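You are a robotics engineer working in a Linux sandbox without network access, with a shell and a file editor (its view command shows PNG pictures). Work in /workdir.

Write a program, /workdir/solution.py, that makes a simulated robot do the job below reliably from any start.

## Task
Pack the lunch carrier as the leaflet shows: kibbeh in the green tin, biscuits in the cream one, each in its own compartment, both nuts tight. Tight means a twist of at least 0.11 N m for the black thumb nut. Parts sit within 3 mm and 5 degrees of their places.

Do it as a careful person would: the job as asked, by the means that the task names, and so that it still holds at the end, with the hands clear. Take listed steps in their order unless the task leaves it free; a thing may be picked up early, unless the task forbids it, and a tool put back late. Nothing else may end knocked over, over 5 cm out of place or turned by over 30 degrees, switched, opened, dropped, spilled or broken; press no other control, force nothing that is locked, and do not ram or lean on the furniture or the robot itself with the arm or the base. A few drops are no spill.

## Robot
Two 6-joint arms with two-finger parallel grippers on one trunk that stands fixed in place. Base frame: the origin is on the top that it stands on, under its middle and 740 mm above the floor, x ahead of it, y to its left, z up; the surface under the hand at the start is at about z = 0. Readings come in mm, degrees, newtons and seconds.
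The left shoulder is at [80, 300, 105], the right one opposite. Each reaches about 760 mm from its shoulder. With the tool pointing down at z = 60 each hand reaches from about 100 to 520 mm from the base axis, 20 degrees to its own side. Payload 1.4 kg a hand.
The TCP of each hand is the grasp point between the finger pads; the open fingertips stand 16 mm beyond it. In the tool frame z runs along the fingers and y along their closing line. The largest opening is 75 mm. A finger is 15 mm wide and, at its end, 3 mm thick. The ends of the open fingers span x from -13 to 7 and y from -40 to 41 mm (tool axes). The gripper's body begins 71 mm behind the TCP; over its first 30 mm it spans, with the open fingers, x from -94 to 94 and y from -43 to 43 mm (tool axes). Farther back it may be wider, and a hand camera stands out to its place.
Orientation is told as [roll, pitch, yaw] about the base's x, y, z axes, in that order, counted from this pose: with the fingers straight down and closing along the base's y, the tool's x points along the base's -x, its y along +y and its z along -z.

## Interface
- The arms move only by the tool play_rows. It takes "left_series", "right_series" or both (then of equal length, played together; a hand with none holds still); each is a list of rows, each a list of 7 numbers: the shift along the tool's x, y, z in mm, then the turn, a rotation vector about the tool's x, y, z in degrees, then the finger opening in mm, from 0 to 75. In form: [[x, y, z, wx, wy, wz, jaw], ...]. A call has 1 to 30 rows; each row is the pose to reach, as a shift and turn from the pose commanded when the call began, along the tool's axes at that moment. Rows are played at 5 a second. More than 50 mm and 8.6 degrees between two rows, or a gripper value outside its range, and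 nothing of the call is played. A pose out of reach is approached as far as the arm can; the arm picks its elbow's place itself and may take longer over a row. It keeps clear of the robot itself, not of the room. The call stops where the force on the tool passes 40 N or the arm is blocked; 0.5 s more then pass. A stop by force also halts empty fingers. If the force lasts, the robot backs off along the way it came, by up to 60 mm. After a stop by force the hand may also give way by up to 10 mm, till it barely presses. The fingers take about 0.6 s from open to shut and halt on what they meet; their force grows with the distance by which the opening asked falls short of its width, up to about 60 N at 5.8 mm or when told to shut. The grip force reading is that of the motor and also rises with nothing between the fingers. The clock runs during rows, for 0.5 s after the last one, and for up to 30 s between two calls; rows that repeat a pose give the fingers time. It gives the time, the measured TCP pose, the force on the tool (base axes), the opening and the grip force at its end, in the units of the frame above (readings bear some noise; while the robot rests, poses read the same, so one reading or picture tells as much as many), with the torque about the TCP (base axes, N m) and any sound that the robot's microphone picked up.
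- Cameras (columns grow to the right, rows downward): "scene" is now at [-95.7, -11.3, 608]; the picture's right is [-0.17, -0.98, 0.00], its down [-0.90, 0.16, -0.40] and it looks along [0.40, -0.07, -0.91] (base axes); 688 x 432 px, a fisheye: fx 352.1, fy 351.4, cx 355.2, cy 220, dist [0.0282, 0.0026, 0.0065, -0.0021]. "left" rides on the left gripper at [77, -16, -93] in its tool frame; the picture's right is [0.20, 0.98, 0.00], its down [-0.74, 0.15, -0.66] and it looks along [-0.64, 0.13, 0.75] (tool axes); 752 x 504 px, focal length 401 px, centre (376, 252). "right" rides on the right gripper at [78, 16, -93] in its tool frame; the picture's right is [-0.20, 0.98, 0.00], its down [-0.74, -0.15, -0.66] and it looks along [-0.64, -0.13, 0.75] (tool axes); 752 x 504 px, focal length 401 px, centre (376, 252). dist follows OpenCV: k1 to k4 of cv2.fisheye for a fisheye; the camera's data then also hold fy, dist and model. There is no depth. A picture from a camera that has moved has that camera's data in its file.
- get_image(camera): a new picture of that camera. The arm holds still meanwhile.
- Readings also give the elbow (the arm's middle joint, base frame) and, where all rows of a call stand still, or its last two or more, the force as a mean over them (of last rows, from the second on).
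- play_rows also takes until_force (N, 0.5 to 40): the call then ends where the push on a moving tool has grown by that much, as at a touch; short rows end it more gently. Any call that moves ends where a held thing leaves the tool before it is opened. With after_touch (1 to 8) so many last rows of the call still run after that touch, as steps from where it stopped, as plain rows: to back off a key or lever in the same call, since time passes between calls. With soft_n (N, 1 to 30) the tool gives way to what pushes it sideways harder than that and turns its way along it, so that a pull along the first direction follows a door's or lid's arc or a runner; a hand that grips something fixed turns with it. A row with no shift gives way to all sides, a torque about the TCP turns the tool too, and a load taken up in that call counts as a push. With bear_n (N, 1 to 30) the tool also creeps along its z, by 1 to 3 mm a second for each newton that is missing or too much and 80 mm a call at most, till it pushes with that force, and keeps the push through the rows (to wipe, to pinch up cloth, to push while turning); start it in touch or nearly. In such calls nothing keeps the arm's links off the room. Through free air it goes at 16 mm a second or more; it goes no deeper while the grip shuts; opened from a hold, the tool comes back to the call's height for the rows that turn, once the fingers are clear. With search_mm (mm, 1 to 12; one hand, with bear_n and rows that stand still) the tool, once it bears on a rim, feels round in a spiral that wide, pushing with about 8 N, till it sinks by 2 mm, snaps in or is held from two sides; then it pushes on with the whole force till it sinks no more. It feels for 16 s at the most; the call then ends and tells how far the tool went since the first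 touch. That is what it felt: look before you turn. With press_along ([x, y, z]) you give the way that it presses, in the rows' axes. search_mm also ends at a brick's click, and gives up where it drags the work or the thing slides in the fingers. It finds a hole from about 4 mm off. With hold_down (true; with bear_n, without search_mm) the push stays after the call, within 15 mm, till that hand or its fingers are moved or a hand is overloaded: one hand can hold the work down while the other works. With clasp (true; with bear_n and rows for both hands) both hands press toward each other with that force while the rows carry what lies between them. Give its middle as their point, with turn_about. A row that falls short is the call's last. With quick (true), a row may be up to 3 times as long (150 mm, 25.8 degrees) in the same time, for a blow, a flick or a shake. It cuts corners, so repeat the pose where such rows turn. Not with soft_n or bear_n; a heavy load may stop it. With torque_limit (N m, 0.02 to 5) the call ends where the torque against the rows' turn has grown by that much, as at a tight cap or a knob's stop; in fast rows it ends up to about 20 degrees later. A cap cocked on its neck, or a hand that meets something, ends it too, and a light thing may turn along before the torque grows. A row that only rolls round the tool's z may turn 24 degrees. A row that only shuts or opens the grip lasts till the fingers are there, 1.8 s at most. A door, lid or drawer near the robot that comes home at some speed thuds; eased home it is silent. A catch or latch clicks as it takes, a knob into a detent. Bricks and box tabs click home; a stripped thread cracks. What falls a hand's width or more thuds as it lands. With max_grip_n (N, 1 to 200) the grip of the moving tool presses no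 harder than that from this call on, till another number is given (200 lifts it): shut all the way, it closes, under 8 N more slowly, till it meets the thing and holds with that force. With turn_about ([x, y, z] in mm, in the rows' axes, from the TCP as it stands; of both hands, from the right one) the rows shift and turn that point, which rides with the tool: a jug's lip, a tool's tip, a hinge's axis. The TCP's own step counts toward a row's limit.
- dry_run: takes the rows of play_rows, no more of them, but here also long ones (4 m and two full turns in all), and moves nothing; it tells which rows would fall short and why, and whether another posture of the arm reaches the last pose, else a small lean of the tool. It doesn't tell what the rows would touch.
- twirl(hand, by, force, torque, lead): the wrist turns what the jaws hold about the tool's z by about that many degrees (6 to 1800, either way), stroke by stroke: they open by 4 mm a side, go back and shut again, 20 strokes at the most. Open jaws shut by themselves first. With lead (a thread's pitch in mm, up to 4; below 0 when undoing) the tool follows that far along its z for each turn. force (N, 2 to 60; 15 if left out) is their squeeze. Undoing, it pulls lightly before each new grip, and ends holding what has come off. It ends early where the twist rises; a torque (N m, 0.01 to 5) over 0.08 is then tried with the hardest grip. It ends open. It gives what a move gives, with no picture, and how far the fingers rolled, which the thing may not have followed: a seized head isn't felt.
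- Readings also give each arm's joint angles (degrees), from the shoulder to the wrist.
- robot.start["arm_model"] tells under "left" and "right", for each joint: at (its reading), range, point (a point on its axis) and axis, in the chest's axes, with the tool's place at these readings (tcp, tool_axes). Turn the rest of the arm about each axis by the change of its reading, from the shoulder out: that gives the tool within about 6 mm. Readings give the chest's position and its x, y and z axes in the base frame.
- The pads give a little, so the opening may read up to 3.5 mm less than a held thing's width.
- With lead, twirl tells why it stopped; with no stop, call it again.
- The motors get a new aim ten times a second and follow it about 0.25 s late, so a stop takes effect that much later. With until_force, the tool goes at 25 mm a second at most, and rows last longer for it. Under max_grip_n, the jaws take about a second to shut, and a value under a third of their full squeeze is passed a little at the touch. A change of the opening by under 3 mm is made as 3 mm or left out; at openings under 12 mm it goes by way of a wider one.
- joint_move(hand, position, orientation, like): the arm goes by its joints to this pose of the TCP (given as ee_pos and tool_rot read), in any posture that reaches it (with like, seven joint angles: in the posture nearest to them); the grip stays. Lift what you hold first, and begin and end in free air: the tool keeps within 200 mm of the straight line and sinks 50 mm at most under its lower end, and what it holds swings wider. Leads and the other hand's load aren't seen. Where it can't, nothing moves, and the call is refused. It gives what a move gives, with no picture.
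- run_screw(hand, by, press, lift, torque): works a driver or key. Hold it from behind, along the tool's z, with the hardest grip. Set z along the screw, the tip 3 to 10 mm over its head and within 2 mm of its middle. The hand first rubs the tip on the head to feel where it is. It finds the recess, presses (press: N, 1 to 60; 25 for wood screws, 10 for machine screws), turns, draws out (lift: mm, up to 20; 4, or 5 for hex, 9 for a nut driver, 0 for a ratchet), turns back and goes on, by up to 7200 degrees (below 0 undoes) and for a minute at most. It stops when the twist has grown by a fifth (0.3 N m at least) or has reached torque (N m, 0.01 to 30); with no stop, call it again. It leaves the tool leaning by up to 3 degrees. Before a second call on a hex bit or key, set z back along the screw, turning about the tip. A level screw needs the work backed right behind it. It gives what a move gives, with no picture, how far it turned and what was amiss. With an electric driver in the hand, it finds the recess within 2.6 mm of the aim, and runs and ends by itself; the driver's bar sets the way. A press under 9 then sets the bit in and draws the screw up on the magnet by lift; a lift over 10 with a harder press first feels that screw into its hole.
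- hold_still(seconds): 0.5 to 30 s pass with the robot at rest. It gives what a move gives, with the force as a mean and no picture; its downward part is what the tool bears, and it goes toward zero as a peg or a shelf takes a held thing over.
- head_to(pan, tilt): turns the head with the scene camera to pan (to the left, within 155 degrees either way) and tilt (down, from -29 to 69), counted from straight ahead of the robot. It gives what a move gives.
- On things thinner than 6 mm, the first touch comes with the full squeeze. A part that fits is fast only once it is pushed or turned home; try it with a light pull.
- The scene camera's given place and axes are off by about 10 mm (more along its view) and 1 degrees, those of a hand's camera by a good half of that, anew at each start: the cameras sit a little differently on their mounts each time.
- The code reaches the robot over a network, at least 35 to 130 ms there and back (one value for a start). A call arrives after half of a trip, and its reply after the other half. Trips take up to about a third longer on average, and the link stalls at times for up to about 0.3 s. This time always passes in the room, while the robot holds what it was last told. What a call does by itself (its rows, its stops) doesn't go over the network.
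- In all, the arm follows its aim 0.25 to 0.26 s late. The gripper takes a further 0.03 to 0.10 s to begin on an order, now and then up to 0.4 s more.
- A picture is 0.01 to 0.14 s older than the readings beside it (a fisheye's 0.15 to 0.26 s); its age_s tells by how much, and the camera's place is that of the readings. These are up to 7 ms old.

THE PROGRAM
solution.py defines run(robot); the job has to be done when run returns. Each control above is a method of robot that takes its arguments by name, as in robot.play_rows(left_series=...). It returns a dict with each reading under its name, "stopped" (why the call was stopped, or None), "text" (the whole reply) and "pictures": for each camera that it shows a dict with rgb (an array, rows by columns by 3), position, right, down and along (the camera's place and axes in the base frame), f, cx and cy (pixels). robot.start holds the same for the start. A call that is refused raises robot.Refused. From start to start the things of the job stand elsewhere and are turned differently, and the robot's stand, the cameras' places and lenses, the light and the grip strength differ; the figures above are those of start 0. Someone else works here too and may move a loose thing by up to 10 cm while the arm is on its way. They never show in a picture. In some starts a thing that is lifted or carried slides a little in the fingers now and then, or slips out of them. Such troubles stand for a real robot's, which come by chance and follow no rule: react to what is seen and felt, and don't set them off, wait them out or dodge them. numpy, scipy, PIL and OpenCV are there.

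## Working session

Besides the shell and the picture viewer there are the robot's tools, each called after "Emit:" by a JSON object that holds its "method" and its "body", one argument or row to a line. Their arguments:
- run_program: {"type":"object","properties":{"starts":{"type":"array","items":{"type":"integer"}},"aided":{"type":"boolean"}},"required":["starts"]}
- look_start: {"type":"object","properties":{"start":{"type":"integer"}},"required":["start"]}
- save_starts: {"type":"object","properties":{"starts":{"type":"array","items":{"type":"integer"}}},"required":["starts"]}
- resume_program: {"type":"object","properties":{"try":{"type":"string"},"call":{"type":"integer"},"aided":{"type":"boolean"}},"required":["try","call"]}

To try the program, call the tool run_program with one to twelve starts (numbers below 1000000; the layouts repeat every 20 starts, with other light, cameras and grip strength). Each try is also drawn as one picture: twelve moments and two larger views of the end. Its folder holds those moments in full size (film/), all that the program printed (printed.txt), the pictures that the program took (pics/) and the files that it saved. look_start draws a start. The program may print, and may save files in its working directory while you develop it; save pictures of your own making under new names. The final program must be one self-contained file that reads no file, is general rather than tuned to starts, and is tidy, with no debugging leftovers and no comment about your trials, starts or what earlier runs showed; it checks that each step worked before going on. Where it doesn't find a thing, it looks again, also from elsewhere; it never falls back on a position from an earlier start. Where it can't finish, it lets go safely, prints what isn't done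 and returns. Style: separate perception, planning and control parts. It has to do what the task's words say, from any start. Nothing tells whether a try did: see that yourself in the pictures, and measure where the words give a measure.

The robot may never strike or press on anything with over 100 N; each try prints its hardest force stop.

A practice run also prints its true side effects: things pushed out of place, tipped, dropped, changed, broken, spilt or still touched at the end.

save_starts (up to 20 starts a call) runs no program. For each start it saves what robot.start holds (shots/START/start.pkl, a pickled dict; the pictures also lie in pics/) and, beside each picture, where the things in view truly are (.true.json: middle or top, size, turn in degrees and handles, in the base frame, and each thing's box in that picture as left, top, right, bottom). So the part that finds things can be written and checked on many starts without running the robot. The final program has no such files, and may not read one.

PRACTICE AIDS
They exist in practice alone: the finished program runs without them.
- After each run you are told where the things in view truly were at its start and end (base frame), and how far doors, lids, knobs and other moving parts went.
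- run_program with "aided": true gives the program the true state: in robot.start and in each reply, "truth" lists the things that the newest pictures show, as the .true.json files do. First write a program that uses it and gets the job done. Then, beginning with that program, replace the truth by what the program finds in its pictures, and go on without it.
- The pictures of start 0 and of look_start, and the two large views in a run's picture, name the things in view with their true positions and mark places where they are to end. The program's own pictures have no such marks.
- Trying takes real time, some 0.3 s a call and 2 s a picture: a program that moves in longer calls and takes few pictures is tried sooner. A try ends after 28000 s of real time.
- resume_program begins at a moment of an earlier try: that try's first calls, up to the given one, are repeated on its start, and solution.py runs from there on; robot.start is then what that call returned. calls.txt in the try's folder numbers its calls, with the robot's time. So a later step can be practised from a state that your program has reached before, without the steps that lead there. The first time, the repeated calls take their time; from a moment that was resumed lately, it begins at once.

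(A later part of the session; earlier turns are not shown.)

Emit:
{"method": "run_program", "body": {
  "starts": [100,101,102,103,104,105,106,107,108,109,110,111],
  "aided": false
}}

```text
start 100: the program ran to its end; ended at 2041 s after 1380 calls; force stops 0; side effects: none; picture: runs/047_start100/film.png
truly, at the start (base frame, mm): lunch carrier frame middle [216.0, 31.0, 56.0], turned -1.0 degrees; enamel tin middle [256.0, 302.0, 28.0], turned 120.0 degrees; enamel tin middle [426.0, 300.0, 28.0], turned -90.0 degrees; kibbeh ball middle [154.0, -101.0, 13.0], turned -18.0 degrees; maamoul biscuit middle [237.0, -173.0, 21.0], turned -90.0 degrees; kibbeh ball middle [307.0, -108.0, 21.0], turned -90.0 degrees; maamoul biscuit middle [307.0, -173.0, 21.0], turned -90.0 degrees; kibbeh ball middle [400.0, 0.0, 13.0], turned 87.0 degrees; maamoul biscuit middle [401.0, -169.0, 21.0], turned -36.0 degrees; kibbeh ball middle [472.0, 25.0, 13.0], turned -31.0 degrees; maamoul biscuit middle [419.0, 132.0, 13.0], turned -26.0 degrees; carrier lid middle [425.0, -293.0, 22.0], turned -90.0 degrees; carrying handle middle [315.0, -283.0, 35.0], turned -90.0 degrees; black thumb nut middle [252.0, -255.0, 18.0], turned 6.0 degrees; black thumb nut middle [205.0, -327.0, 18.0], turned -176.0 degrees; tin board middle [350.0, 300.0, 4.0], turned -90.0 degrees
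truly, at the end (base frame, mm): lunch carrier frame middle [218.0, 24.0, 56.0], turned -10.0 degrees; enamel tin middle [218.0, 24.0, 28.0], turned -10.0 degrees; enamel tin middle [218.0, 24.0, 68.0], turned 170.0 degrees; carrier lid middle [218.0, 24.0, 96.0], turned -72.0 degrees; carrying handle middle [218.0, 24.0, 119.0], turned 170.0 degrees; black thumb nut middle [141.0, 38.0, 107.0], turned 39.0 degrees; black thumb nut middle [295.0, 10.0, 107.0], turned 166.0 degrees; napkin middle [335.0, -488.0, 17.0], its own corners [[328.0, -456.0, 1.0], [415.0, -484.0, 1.0], [340.0, -413.0, 27.0], [216.0, -435.0, 2.0]], 25% lying open; yellow t-shirt middle [310.0, 567.0, 36.0], its own corners (two of the hem, then the upper outer ends) [[241.0, 573.0, 1.0], [304.0, 562.0, 1.0], [367.0, 506.0, 12.0], [251.0, 623.0, 4.0]], the middle of its top edge [396.0, 564.0, 2.0], 17% lying open; tin board middle [350.0, 300.0, 4.0], turned -90.0 degrees; pastry board middle [346.0, -230.0, 4.0], turned -90.0 degrees
The lunch carrier is packed and both nuts are tight.

start 101: the program ran to its end; ended at 2462 s after 1505 calls; force stops 0; side effects: none; picture: runs/047_start101/film.png
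truly, at the start (base frame, mm): lunch carrier frame middle [197.0, 63.0, 56.0], turned 176.0 degrees; enamel tin middle [193.0, 356.0, 28.0], turned -95.0 degrees; enamel tin middle [357.0, 362.0, 28.0], turned -92.0 degrees; kibbeh ball middle [129.0, -98.0, 16.0], turned 155.0 degrees; maamoul biscuit middle [172.0, -164.0, 21.0], turned 148.0 degrees; kibbeh ball middle [257.0, -108.0, 21.0], turned -90.0 degrees; maamoul biscuit middle [257.0, -173.0, 21.0], turned -90.0 degrees; kibbeh ball middle [356.0, -85.0, 21.0], turned -123.0 degrees; maamoul biscuit middle [327.0, -173.0, 21.0], turned -90.0 degrees; kibbeh ball middle [411.0, 122.0, 13.0], turned 36.0 degrees; maamoul biscuit middle [402.0, -159.0, 21.0], turned 28.0 degrees; carrier lid middle [425.0, -303.0, 22.0], turned 122.0 degrees; carrying handle middle [265.0, -283.0, 35.0], turned -90.0 degrees; black thumb nut middle [225.0, -272.0, 18.0], turned 173.0 degrees; black thumb nut middle [19.0, -119.0, 10.0], turned -69.0 degrees; tin board middle [293.0, 309.0, 4.0], turned -90.0 degrees
truly, at the end (base frame, mm): lunch carrier frame middle [217.0, 68.0, 56.0], turned 149.0 degrees; enamel tin middle [216.0, 67.0, 28.0], turned -31.0 degrees; enamel tin middle [217.0, 67.0, 68.0], turned 149.0 degrees; carrier lid middle [218.0, 67.0, 96.0], turned -175.0 degrees; carrying handle middle [216.0, 68.0, 119.0], turned -31.0 degrees; black thumb nut middle [150.0, 108.0, 107.0], turned -149.0 degrees; black thumb nut middle [284.0, 28.0, 107.0], turned 151.0 degrees; yellow t-shirt middle [260.0, 567.0, 36.0], its own corners (two of the hem, then the upper outer ends) [[191.0, 573.0, 1.0], [254.0, 562.0, 1.0], [317.0, 506.0, 12.0], [201.0, 623.0, 4.0]], the middle of its top edge [346.0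, 564.0, 2.0], 17% lying open; napkin middle [285.0, -488.0, 17.0], its own corners [[278.0, -456.0, 1.0], [365.0, -484.0, 1.0], [290.0, -413.0, 27.0], [166.0, -435.0, 2.0]], 25% lying open; tin board middle [293.0, 309.0, 4.0], turned -90.0 degrees; pastry board middle [295.0, -228.0, 4.0], turned -90.0 degrees
The lunch carrier is packed and both nuts are tight.

start 102: the program ran to its end; ended at 1942 s after 1394 calls; force stops 0; side effects: none; picture: runs/047_start102/film.png
truly, at the start (base frame, mm): lunch carrier frame middle [326.0, 207.0, 56.0], turned -47.0 degrees; enamel tin middle [292.0, 542.0, 28.0], turned 175.0 degrees; enamel tin middle [494.0, 513.0, 28.0], turned -180.0 degrees; kibbeh ball middle [124.0, 69.0, 13.0], turned -16.0 degrees; maamoul biscuit middle [237.0, -23.0, 21.0], turned -90.0 degrees; kibbeh ball middle [307.0, 42.0, 21.0], turned -90.0 degrees; maamoul biscuit middle [307.0, -23.0, 21.0], turned -90.0 degrees; kibbeh ball middle [377.0, 42.0, 21.0], turned -90.0 degrees; maamoul biscuit middle [377.0, -23.0, 21.0], turned -90.0 degrees; kibbeh ball middle [460.0, -13.0, 21.0], turned -162.0 degrees; maamoul biscuit middle [471.0, 160.0, 13.0], turned 73.0 degrees; carrier lid middle [465.0, -181.0, 22.0], turned 87.0 degrees; carrying handle middle [315.0, -133.0, 35.0], turned -90.0 degrees; black thumb nut middle [222.0, -116.0, 18.0], turned -22.0 degrees; black thumb nut middle [102.0, -26.0, 10.0], turned 108.0 degrees; napkin middle [335.0, -338.0, 17.0], its own corners [[328.0, -306.0, 1.0], [415.0, -334.0, 1.0], [340.0, -263.0, 27.0], [216.0, -285.0, 2.0]], 25% lying open
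truly, at the end (base frame, mm): lunch carrier frame middle [325.0, 209.0, 56.0], turned -51.0 degrees; enamel tin middle [324.0, 209.0, 28.0], turned 129.0 degrees; enamel tin middle [325.0, 208.0, 68.0], turned 129.0 degrees; carrier lid middle [324.0, 208.0, 96.0], turned 155.0 degrees; carrying handle middle [325.0, 208.0, 119.0], turned -51.0 degrees; black thumb nut middle [373.0, 148.0, 107.0], turned 9.0 degrees; black thumb nut middle [276.0, 270.0, 107.0], turned 158.0 degrees; napkin middle [335.0, -338.0, 17.0], its own corners [[328.0, -306.0, 1.0], [415.0, -334.0, 1.0], [340.0, -263.0, 27.0], [216.0, -285.0, 2.0]], 25% lying open; tin board middle [350.0, 450.0, 4.0], turned -90.0 degrees
The lunch carrier is packed and both nuts are tight.

start 103: the program ran to its end; ended at 2243 s after 1489 calls; force stops 0; side effects: none; picture: runs/047_start103/film.png
truly, at the start (base frame, mm): lunch carrier frame middle [189.0, 31.0, 56.0], turned 179.0 degrees; enamel tin middle [211.0, 254.0, 28.0], turned -92.0 degrees; enamel tin middle [369.0, 163.0, 28.0], turned -89.0 degrees; kibbeh ball middle [159.0, -144.0, 21.0], turned -30.0 degrees; maamoul biscuit middle [170.0, -232.0, 21.0], turned -62.0 degrees; kibbeh ball middle [257.0, -158.0, 21.0], turned -90.0 degrees; maamoul biscuit middle [257.0, -223.0, 21.0], turned -90.0 degrees; kibbeh ball middle [341.0, -30.0, 13.0], turned 21.0 degrees; maamoul biscuit middle [359.0, -165.0, 21.0], turned 69.0 degrees; kibbeh ball middle [427.0, -117.0, 17.0], turned -48.0 degrees; maamoul biscuit middle [397.0, -223.0, 21.0], turned -90.0 degrees; carrier lid middle [454.0, -380.0, 21.0], turned 81.0 degrees; carrying handle middle [265.0, -333.0, 35.0], turned -90.0 degrees;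 black thumb nut middle [190.0, -293.0, 18.0], turned -90.0 degrees; pastry board middle [295.0, -278.0, 4.0], turned -90.0 degrees; tin board middle [287.0, 252.0, 4.0], turned -92.0 degrees
truly, at the end (base frame, mm): lunch carrier frame middle [190.0, 39.0, 56.0], turned 156.0 degrees; enamel tin middle [190.0, 40.0, 28.0], turned 156.0 degrees; enamel tin middle [190.0, 38.0, 68.0], turned 156.0 degrees; carrier lid middle [190.0, 39.0, 96.0], turned 149.0 degrees; carrying handle middle [189.0, 38.0, 119.0], turned -24.0 degrees; black thumb nut middle [118.0, 70.0, 107.0], turned 97.0 degrees; black thumb nut middle [261.0, 7.0, 107.0], turned -49.0 degrees; yellow t-shirt middle [260.0, 517.0, 36.0], its own corners (two of the hem, then the upper outer ends) [[191.0, 523.0, 1.0], [254.0, 512.0, 1.0], [317.0, 456.0, 12.0], [201.0, 573.0, 4.0]], the middle of its top edge [346.0, 514.0, 2.0], 17% lying open; napkin middle [285.0, -538.0, 17.0], its own corners [[278.0, -506.0, 1.0], [365.0, -534.0, 1.0], [290.0, -463.0, 27.0], [166.0, -485.0, 2.0]], 25% lying open; pastry board middle [295.0, -278.0, 4.0], turned -90.0 degrees; tin board middle [287.0, 252.0, 4.0], turned -92.0 degrees
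The lunch carrier is packed and both nuts are tight.

start 104: the program ran to its end; ended at 1853 s after 1335 calls; force stops 0; side effects: none; picture: runs/047_start104/film.png
truly, at the start (base frame, mm): lunch carrier frame middle [287.0, 153.0, 56.0], turned 116.0 degrees; enamel tin middle [224.0, 400.0, 28.0], turned -90.0 degrees; enamel tin middle [401.0, 459.0, 28.0], turned -180.0 degrees; kibbeh ball middle [152.0, 34.0, 17.0], turned -6.0 degrees; maamoul biscuit middle [154.0, -167.0, 21.0], turned 27.0 degrees; kibbeh ball middle [257.0, -8.0, 21.0], turned -90.0 degrees; maamoul biscuit middle [257.0, -73.0, 21.0], turned -90.0 degrees; kibbeh ball middle [327.0, -8.0, 21.0], turned -90.0 degrees; maamoul biscuit middle [348.0, -82.0, 21.0], turned 103.0 degrees; kibbeh ball middle [426.0, 87.0, 13.0], turned -80.0 degrees; maamoul biscuit middle [424.0, -76.0, 21.0], turned 123.0 degrees; carrier lid middle [457.0, -218.0, 21.0], turned 157.0 degrees; carrying handle middle [265.0, -183.0, 35.0], turned -90.0 degrees; black thumb nut middle [216.0, -168.0, 18.0], turned 94.0 degrees; black thumb nut middle [29.0, -90.0, 10.0], turned 35.0 degrees; napkin middle [285.0, -388.0, 17.0], its own corners [[278.0, -356.0, 1.0], [365.0, -384.0, 1.0], [290.0, -313.0, 27.0], [166.0, -335.0, 2.0]], 25% lying open
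truly, at the end (base frame, mm): lunch carrier frame middle [279.0, 147.0, 56.0], turned 101.0 degrees; enamel tin middle [279.0, 147.0, 28.0], turned -79.0 degrees; enamel tin middle [280.0, 147.0, 68.0], turned 102.0 degrees; carrier lid middle [281.0, 146.0, 96.0], turned -147.0 degrees; carrying handle middle [279.0, 146.0, 119.0], turned -78.0 degrees; black thumb nut middle [294.0, 71.0, 107.0], turned 87.0 degrees; black thumb nut middle [263.0, 224.0, 107.0], turned 112.0 degrees; napkin middle [285.0, -388.0, 17.0], its own corners [[278.0, -356.0, 1.0], [365.0, -384.0, 1.0], [290.0, -313.0, 27.0], [166.0, -335.0, 2.0]], 25% lying open; tin board middle [300.0, 400.0, 4.0], turned -90.0 degrees; yellow t-shirt middle [260.0, 667.0, 36.0], its own corners (two of the hem, then the upper outer ends) [[191.0, 673.0, 1.0], [254.0, 662.0, 1.0], [317.0, 606.0, 12.0], [201.0, 723.0, 4.0]], the middle of its top edge [346.0, 664.0, 2.0], 17% lying open
The lunch carrier is packed and both nuts are tight.

start 105: the program ran to its end; ended at 1802 s after 1267 calls; force stops 0; side effects: none; picture: runs/047_start105/film.png
truly, at the start (base frame, mm): lunch carrier frame middle [294.0, 97.0, 56.0], turned -101.0 degrees; enamel tin middle [267.0, 412.0, 28.0], turned -75.0 degrees; enamel tin middle [510.0, 401.0, 28.0], turned 14.0 degrees; kibbeh ball middle [160.0, -45.0, 13.0], turned -146.0 degrees; maamoul biscuit middle [237.0, -123.0, 21.0], turned -90.0 degrees; kibbeh ball middle [307.0, -58.0, 21.0], turned -90.0 degrees; maamoul biscuit middle [307.0, -123.0, 21.0], turned -90.0 degrees; kibbeh ball middle [365.0, -73.0, 21.0], turned -37.0 degrees; maamoul biscuit middle [411.0, 62.0, 13.0], turned 160.0 degrees; kibbeh ball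 middle [467.0, 143.0, 13.0], turned -38.0 degrees; maamoul biscuit middle [473.0, 73.0, 13.0], turned 113.0 degrees; carrier lid middle [483.0, -242.0, 22.0], turned -9.0 degrees; carrying handle middle [315.0, -233.0, 35.0], turned -90.0 degrees; black thumb nut middle [212.0, -177.0, 18.0], turned -42.0 degrees; black thumb nut middle [198.0, -252.0, 18.0], turned 129.0 degrees; tin board middle [350.0, 350.0, 4.0], turned -90.0 degrees
truly, at the end (base frame, mm): lunch carrier frame middle [299.0, 103.0, 56.0], turned -119.0 degrees; enamel tin middle [299.0, 104.0, 28.0], turned -119.0 degrees; enamel tin middle [299.0, 103.0, 68.0], turned -119.0 degrees; carrier lid middle [299.0, 102.0, 96.0], turned 7.0 degrees; carrying handle middle [299.0, 102.0, 119.0], turned -119.0 degrees; black thumb nut middle [261.0, 35.0, 107.0], turned -69.0 degrees; black thumb nut middle [336.0, 171.0, 107.0], turned 157.0 degrees; napkin middle [335.0, -438.0, 17.0], its own corners [[328.0, -406.0, 1.0], [415.0, -434.0, 1.0], [340.0, -363.0, 27.0], [216.0, -385.0, 2.0]], 25% lying open; tin board middle [350.0, 350.0, 4.0], turned -90.0 degrees; yellow t-shirt middle [310.0, 617.0, 36.0], its own corners (two of the hem, then the upper outer ends) [[241.0, 623.0, 1.0], [304.0, 612.0, 1.0], [367.0, 556.0, 12.0], [251.0, 673.0, 4.0]], the middle of its top edge [396.0, 614.0, 2.0], 17% lying open
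The lunch carrier is packed and both nuts are tight.

start 106: the program ran to its end; ended at 1774 s after 1231 calls; force stops 0; side effects: none; picture: runs/047_start106/film.png
truly, at the start (base frame, mm): lunch carrier frame middle [293.0, 190.0, 56.0], turned -83.0 degrees; enamel tin middle [267.0, 448.0, 28.0], turned -92.0 degrees; enamel tin middle [427.0, 429.0, 28.0], turned 90.0 degrees; kibbeh ball middle [163.0, 70.0, 13.0], turned 123.0 degrees; maamoul biscuit middle [207.0, -9.0, 21.0], turned 141.0 degrees; kibbeh ball middle [307.0, 42.0, 21.0], turned -90.0 degrees; maamoul biscuit middle [307.0, -23.0, 21.0], turned -90.0 degrees; kibbeh ball middle [402.0, 115.0, 13.0], turned -13.0 degrees; maamoul biscuit middle [374.0, 26.0, 21.0], turned -143.0 degrees; kibbeh ball middle [447.0, 42.0, 21.0], turned -90.0 degrees; maamoul biscuit middle [447.0, -23.0, 21.0], turned -90.0 degrees; carrier lid middle [443.0, -170.0, 22.0], turned -6.0 degrees; carrying handle middle [315.0, -133.0, 35.0], turned -90.0 degrees; black thumb nut middle [224.0, -115.0, 18.0], turned 163.0 degrees; black thumb nut middle [153.0, -72.0, 10.0], turned 73.0 degrees; napkin middle [335.0, -338.0, 17.0], its own corners [[328.0, -306.0, 1.0], [415.0, -334.0, 1.0], [340.0, -263.0, 27.0], [216.0, -285.0, 2.0]], 25% lying open
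truly, at the end (base frame, mm): lunch carrier frame middle [295.0, 189.0, 56.0], turned -85.0 degrees; enamel tin middle [295.0, 190.0, 28.0], turned -85.0 degrees; enamel tin middle [294.0, 189.0, 68.0], turned 95.0 degrees; carrier lid middle [295.0, 189.0, 96.0], turned 92.0 degrees; carrying handle middle [294.0, 189.0, 119.0], turned -84.0 degrees; black thumb nut middle [288.0, 267.0, 107.0], turned 172.0 degrees; black thumb nut middle [302.0, 111.0, 107.0], turned 100.0 degrees; tin board middle [343.0, 446.0, 4.0], turned -92.0 degrees; napkin middle [335.0, -338.0, 17.0], its own corners [[328.0, -306.0, 1.0], [415.0, -334.0, 1.0], [340.0, -263.0, 27.0], [216.0, -285.0, 2.0]], 25% lying open
The lunch carrier is packed and both nuts are tight.

start 107: the program ran to its end; ended at 1997 s after 1322 calls; force stops 0; side effects: none; picture: runs/047_start107/film.png
truly, at the start (base frame, mm): lunch carrier frame middle [251.0, -147.0, 56.0], turned -89.0 degrees; enamel tin middle [245.0, 150.0, 28.0], turned 161.0 degrees; enamel tin middle [426.0, 100.0, 28.0], turned -90.0 degrees; kibbeh ball middle [214.0, -300.0, 21.0], turned -106.0 degrees; maamoul biscuit middle [237.0, -373.0, 21.0], turned -90.0 degrees; kibbeh ball middle [391.0, -405.0, 21.0], turned 71.0 degrees; maamoul biscuit middle [357.0, -485.0, 21.0], turned -90.0 degrees; kibbeh ball middle [408.0, -140.0, 13.0], turned 74.0 degrees; maamoul biscuit middle [369.0, -284.0, 21.0], turned -18.0 degrees; kibbeh ball middle [427.0, -224.0, 13.0], turned -95.0 degrees; maamoul biscuit middle [480.0, -354.0, 21.0], turned -162.0 degrees; carrier lid middle [461.0, -507.0, 22.0], turned 82.0 degrees; carrying handle middle [315.0, -483.0, 35.0], turned -90.0 degrees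; black thumb nut middle [227.0, -439.0, 18.0], turned -74.0 degrees; black thumb nut middle [156.0, -355.0, 10.0], turned 174.0 degrees; yellow t-shirt middle [310.0, 367.0, 36.0], its own corners (two of the hem, then the upper outer ends) [[241.0, 373.0, 1.0], [304.0, 362.0, 1.0], [367.0, 306.0, 12.0], [251.0, 423.0, 4.0]], the middle of its top edge [396.0, 364.0, 2.0], 17% lying open
truly, at the end (base frame, mm): lunch carrier frame middle [261.0, -176.0, 56.0], turned -128.0 degrees; enamel tin middle [262.0, -177.0, 28.0], turned 52.0 degrees; enamel tin middle [262.0, -176.0, 68.0], turned -128.0 degrees; carrier lid middle [261.0, -176.0, 96.0], turned 88.0 degrees; carrying handle middle [261.0, -176.0, 119.0], turned 52.0 degrees; black thumb nut middle [309.0, -114.0, 107.0], turned -96.0 degrees; black thumb nut middle [213.0, -237.0, 107.0], turned -23.0 degrees; yellow t-shirt middle [310.0, 367.0, 36.0], its own corners (two of the hem, then the upper outer ends) [[241.0, 373.0, 1.0], [304.0, 362.0, 1.0], [367.0, 306.0, 12.0], [251.0, 423.0, 4.0]], the middle of its top edge [396.0, 364.0, 2.0], 17% lying open; pastry board middle [345.0, -428.0, 4.0], turned -90.0 degrees
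The lunch carrier is packed and both nuts are tight.

start 108: the program ran to its end; ended at 1917 s after 1430 calls; force stops 0; side effects: none; picture: runs/047_start108/film.png
truly, at the start (base frame, mm): lunch carrier frame middle [302.0, 115.0, 56.0], turned -83.0 degrees; enamel tin middle [257.0, 351.0, 28.0], turned -86.0 degrees; enamel tin middle [409.0, 361.0, 28.0], turned -86.0 degrees; kibbeh ball middle [81.0, -55.0, 13.0], turned -23.0 degrees; maamoul biscuit middle [254.0, -116.0, 21.0], turned -114.0 degrees; kibbeh ball middle [307.0, -54.0, 21.0], turned -91.0 degrees; maamoul biscuit middle [306.0, -119.0, 21.0], turned -91.0 degrees; kibbeh ball middle [412.0, 182.0, 13.0], turned -110.0 degrees; maamoul biscuit middle [376.0, -119.0, 21.0], turned -91.0 degrees; kibbeh ball middle [462.0, 120.0, 13.0], turned 150.0 degrees; maamoul biscuit middle [459.0, -86.0, 21.0], turned -86.0 degrees; carrier lid middle [406.0, -217.0, 22.0], turned 176.0 degrees; carrying handle middle [313.0, -229.0, 35.0], turned -91.0 degrees; black thumb nut middle [249.0, -209.0, 18.0], turned -2.0 degrees; black thumb nut middle [153.0, -203.0, 10.0], turned -117.0 degrees; tin board middle [333.0, 356.0, 4.0], turned -86.0 degrees
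truly, at the end (base frame, mm): lunch carrier frame middle [307.0, 109.0, 56.0], turned -92.0 degrees; enamel tin middle [307.0, 110.0, 28.0], turned -93.0 degrees; enamel tin middle [307.0, 110.0, 68.0], turned -93.0 degrees; carrier lid middle [306.0, 109.0, 96.0], turned 143.0 degrees; carrying handle middle [307.0, 110.0, 119.0], turned -93.0 degrees; black thumb nut middle [304.0, 32.0, 107.0], turned 21.0 degrees; black thumb nut middle [311.0, 187.0, 107.0], turned -122.0 degrees; napkin middle [335.0, -438.0, 17.0], its own corners [[328.0, -406.0, 1.0], [415.0, -434.0, 1.0], [340.0, -363.0, 27.0], [216.0, -385.0, 2.0]], 25% lying open; tin board middle [333.0, 356.0, 4.0], turned -86.0 degrees; yellow t-shirt middle [310.0, 617.0, 36.0], its own corners (two of the hem, then the upper outer ends) [[241.0, 623.0, 1.0], [304.0, 612.0, 1.0], [367.0, 556.0, 12.0], [251.0, 673.0, 4.0]], the middle of its top edge [396.0, 614.0, 2.0], 17% lying open
The lunch carrier is packed and both nuts are tight.

start 109: the program ran to its end; ended at 2902 s after 1800 calls; force stops 3, the hardest at 54 N; side effects: none; picture: runs/047_start109/film.png
truly, at the start (base frame, mm): lunch carrier frame middle [290.0, 190.0, 56.0], turned -90.0 degrees; enamel tin middle [263.0, 454.0, 28.0], turned -93.0 degrees; enamel tin middle [414.0, 445.0, 28.0], turned -93.0 degrees; kibbeh ball middle [168.0, 58.0, 16.0], turned -81.0 degrees; maamoul biscuit middle [207.0, 1.0, 21.0], turned -12.0 degrees; kibbeh ball middle [301.0, 59.0, 21.0], turned -56.0 degrees; maamoul biscuit middle [307.0, -23.0, 21.0], turned -90.0 degrees; kibbeh ball middle [407.0, 208.0, 13.0], turned 79.0 degrees; maamoul biscuit middle [377.0, -23.0, 21.0], turned -90.0 degrees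; kibbeh ball middle [437.0, 129.0, 13.0], turned -45.0 degrees; maamoul biscuit middle [430.0, 266.0, 13.0], turned 158.0 degrees; carrier lid middle [484.0, -118.0, 22.0], turned 162.0 degrees; carrying handle middle [315.0, -133.0, 35.0], turned -90.0 degrees; black thumb nut middle [235.0, -81.0, 18.0], turned 127.0 degrees; black thumb nut middle [201.0, -171.0, 18.0], turned 167.0 degrees; napkin middle [335.0, -338.0, 17.0], its own corners [[328.0, -306.0, 1.0], [415.0, -334.0, 1.0], [340.0, -263.0, 27.0], [216.0, -285.0, 2.0]], 25% lying open
truly, at the end (base frame, mm): lunch carrier frame middle [200.0, 321.0, 65.0], turned -71.0 degrees; enamel tin middle [174.0, 312.0, 62.0], turned -71.0 degrees; enamel tin middle [214.0, 325.0, 66.0], turned -70.0 degrees; carrier lid middle [242.0, 336.0, 66.0], turned -79.0 degrees; carrying handle middle [266.0, 341.0, 66.0], turned -71.0 degrees; black thumb nut middle [276.0, 275.0, 26.0], turned 119.0 degrees; black thumb nut middle [233.0, 400.0, 109.0], turned 112.0 degrees; tin board middle [347.0, 462.0, 4.0], turned -93.0 degrees; napkin middle [335.0, -338.0, 17.0], its own corners [[328.0, -306.0, 1.0], [415.0, -334.0, 1.0], [340.0, -263.0, 27.0], [216.0, -285.0, 2.0]], 25% lying open
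Stopped, as a nut is nowhere to be seen. Not done: 1 x nut not packed, nuts not tightened.

start 110: the program ran to its end; ended at 2322 s after 1605 calls; force stops 0; side effects: none; picture: runs/047_start110/film.png
truly, at the start (base frame, mm): lunch carrier frame middle [365.0, 104.0, 56.0], turned -15.0 degrees; enamel tin middle [274.0, 350.0, 28.0], turned -90.0 degrees; enamel tin middle [426.0, 350.0, 28.0], turned -90.0 degrees; kibbeh ball middle [151.0, -13.0, 13.0], turned -92.0 degrees; maamoul biscuit middle [205.0, -143.0, 21.0], turned -55.0 degrees; kibbeh ball middle [307.0, -58.0, 21.0], turned -90.0 degrees; maamoul biscuit middle [307.0, -123.0, 21.0], turned -90.0 degrees; kibbeh ball middle [390.0, -39.0, 21.0], turned -36.0 degrees; maamoul biscuit middle [377.0, -123.0, 21.0], turned -90.0 degrees; kibbeh ball middle [447.0, -58.0, 21.0], turned -90.0 degrees; maamoul biscuit middle [437.0, -122.0, 21.0], turned 0.0 degrees; carrier lid middle [440.0, -226.0, 22.0], turned 1.0 degrees; carrying handle middle [315.0, -233.0, 35.0], turned -90.0 degrees; black thumb nut middle [211.0, -216.0, 18.0], turned -50.0 degrees; black thumb nut middle [153.0, -268.0, 10.0], turned 37.0 degrees; tin board middle [350.0, 350.0, 4.0], turned -90.0 degrees
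truly, at the end (base frame, mm): lunch carrier frame middle [365.0, 97.0, 56.0], turned -23.0 degrees; enamel tin middle [365.0, 96.0, 28.0], turned 157.0 degrees; enamel tin middle [364.0, 96.0, 68.0], turned 157.0 degrees; carrier lid middle [365.0, 95.0, 96.0], turned -8.0 degrees; carrying handle middle [365.0, 96.0, 119.0], turned -24.0 degrees; black thumb nut middle [294.0, 128.0, 107.0], turned -82.0 degrees; black thumb nut middle [437.0, 66.0, 107.0], turned 48.0 degrees; napkin middle [335.0, -438.0, 17.0], its own corners [[328.0, -406.0, 1.0], [415.0, -434.0, 1.0], [340.0, -363.0, 27.0], [216.0, -385.0, 2.0]], 25% lying open; tin board middle [350.0, 350.0, 4.0], turned -90.0 degrees; yellow t-shirt middle [310.0, 617.0, 36.0], its own corners (two of the hem, then the upper outer ends) [[241.0, 623.0, 1.0], [304.0, 612.0, 1.0], [367.0, 556.0, 12.0], [251.0, 673.0, 4.0]], the middle of its top edge [396.0, 614.0, 2.0], 17% lying open
The lunch carrier is packed and both nuts are tight.

start 111: the program ran to its end; ended at 4084 s after 2696 calls; force stops 0; side effects: none; picture: runs/047_start111/film.png
truly, at the start (base frame, mm): lunch carrier frame middle [252.0, -91.0, 56.0], turned -93.0 degrees; enamel tin middle [224.0, 150.0, 28.0], turned -90.0 degrees; enamel tin middle [376.0, 150.0, 28.0], turned -90.0 degrees; kibbeh ball middle [110.0, -11.0, 13.0], turned 115.0 degrees; maamoul biscuit middle [169.0, -283.0, 21.0], turned 174.0 degrees; kibbeh ball middle [257.0, -258.0, 21.0], turned -90.0 degrees; maamoul biscuit middle [257.0, -323.0, 21.0], turned -90.0 degrees; kibbeh ball middle [327.0, -245.0, 21.0], turned -21.0 degrees; maamoul biscuit middle [327.0, -323.0, 21.0], turned -90.0 degrees; kibbeh ball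 middle [412.0, -80.0, 13.0], turned -161.0 degrees; maamoul biscuit middle [401.0, -159.0, 13.0], turned 46.0 degrees; carrier lid middle [434.0, -479.0, 22.0], turned -179.0 degrees; carrying handle middle [265.0, -433.0, 35.0], turned -90.0 degrees; black thumb nut middle [-22.0, -430.0, 10.0], turned -96.0 degrees; pastry board middle [295.0, -378.0, 4.0], turned -90.0 degrees; yellow t-shirt middle [260.0, 417.0, 36.0], its own corners (two of the hem, then the upper outer ends) [[191.0, 423.0, 1.0], [254.0, 412.0, 1.0], [317.0, 356.0, 12.0], [201.0, 473.0, 4.0]], the middle of its top edge [346.0, 414.0, 2.0], 17% lying open
truly, at the end (base frame, mm): lunch carrier frame middle [252.0, -91.0, 56.0], turned -93.0 degrees; enamel tin middle [253.0, -92.0, 28.0], turned -93.0 degrees; enamel tin middle [253.0, -92.0, 68.0], turned -93.0 degrees; maamoul biscuit middle [275.0, -120.0, 65.0], turned 3.0 degrees; maamoul biscuit middle [257.0, -318.0, 21.0], turned -91.0 degrees; maamoul biscuit middle [328.0, -315.0, 21.0], turned -92.0 degrees; maamoul biscuit middle [389.0, -156.0, 13.0], turned 43.0 degrees; carrier lid middle [434.0, -479.0, 22.0], turned -179.0 degrees; carrying handle middle [265.0, -433.0, 35.0], turned -90.0 degrees; black thumb nut middle [178.0, -366.0, 18.0], turned -66.0 degrees; black thumb nut middle [-22.0, -430.0, 10.0], turned -96.0 degrees; yellow t-shirt middle [260.0, 417.0, 36.0], its own corners (two of the hem, then the upper outer ends) [[191.0, 423.0, 1.0], [254.0, 412.0, 1.0], [317.0, 356.0, 12.0], [201.0, 473.0, 4.0]], the middle of its top edge [346.0, 414.0, 2.0], 17% lying open; pastry board middle [295.0, -378.0, 4.0], turned -90.0 degrees; napkin middle [285.0, -638.0, 17.0], its own corners [[278.0, -606.0, 1.0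], [365.0, -634.0, 1.0], [290.0, -563.0, 27.0], [166.0, -585.0, 2.0]], 25% lying open
Stopped, as the biscuit lies otherwise than it seemed. Not done: 1 x lid not packed, 1 x handle not packed, 3 x biscuit not packed, 2 x nut not packed, nuts not tightened.
```

```bash
cd /workdir; ls runs/047_start109 runs/047_start109/film; ls runs/047_start109/pics | wc -l; head -5 runs/047_start109/calls.txt | cut -c1-250; grep -niE "stop|reach|thud" runs/047_start109/calls.txt | cut -c1-250 | head -20
```

```text
runs/047_start109:
calls.txt
film
film.png
pics
printed.txt
solution.py

runs/047_start109/film:
00_0s.png
01_134s.png
02_701s.png
03_1375s.png
04_1912s.png
05_1975s.png
06_2227s.png
07_2255s.png
08_2483s.png
09_2514s.png
10_2678s.png
11_2902s.png
668
1 3.4 s play_rows
2 6.9 s play_rows
3 8.3 s head_to
4 9.3 s hold_still
5 9.4 s get_image
```

View /workdir/runs/047_start109/film.png

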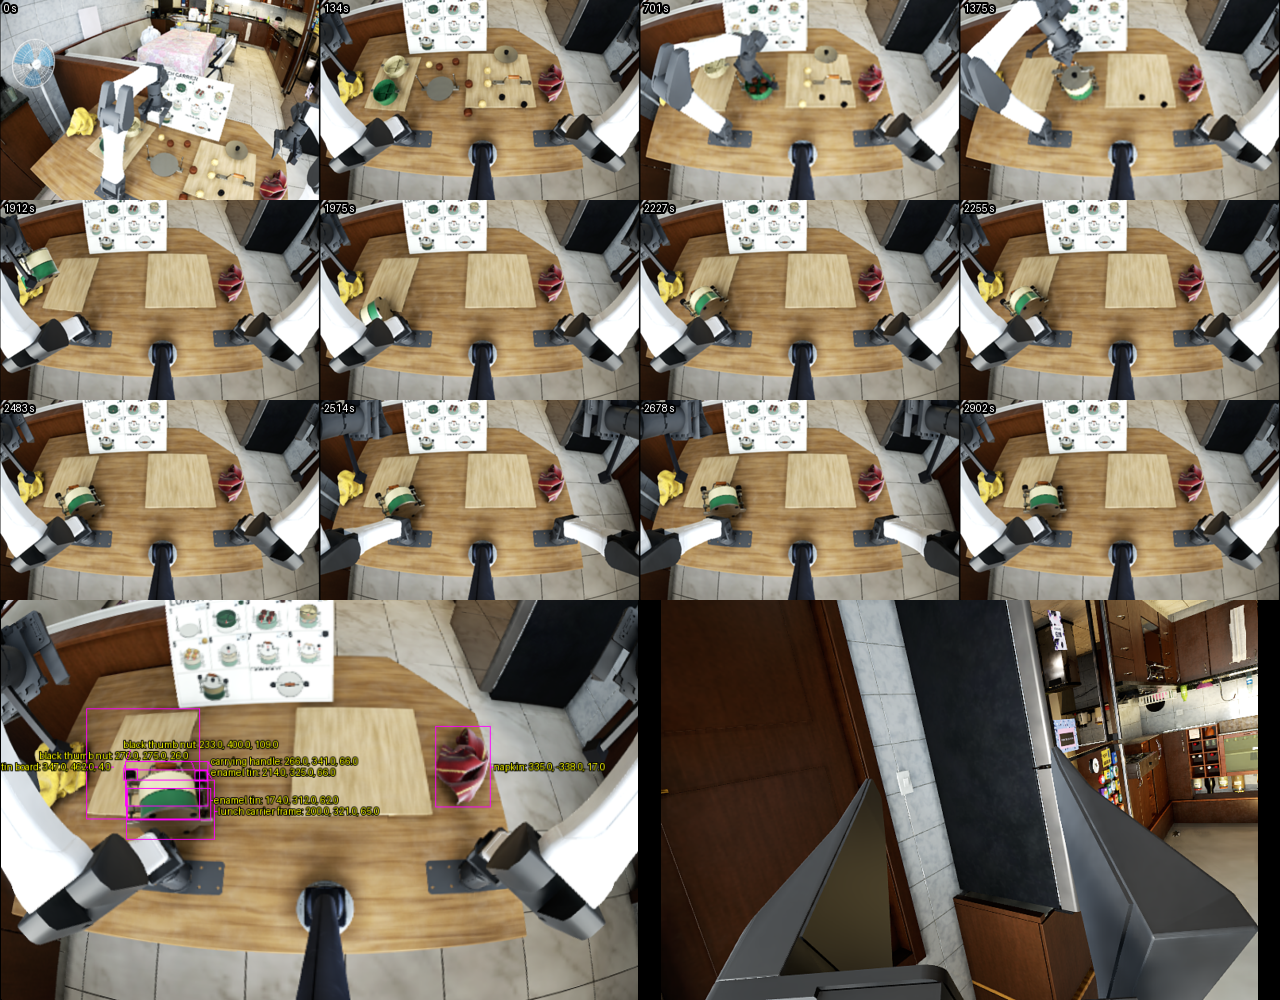

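```bash
cd /workdir && wc -l src/*.py
```

```text
   191 src/a_geometry.py
   312 src/b_models.py
   232 src/c_vision.py
   514 src/d_survey.py
   160 src/e_calibration.py
   420 src/f_planning.py
   222 src/g_control.py
   586 src/h_job.py
  2637 total
```

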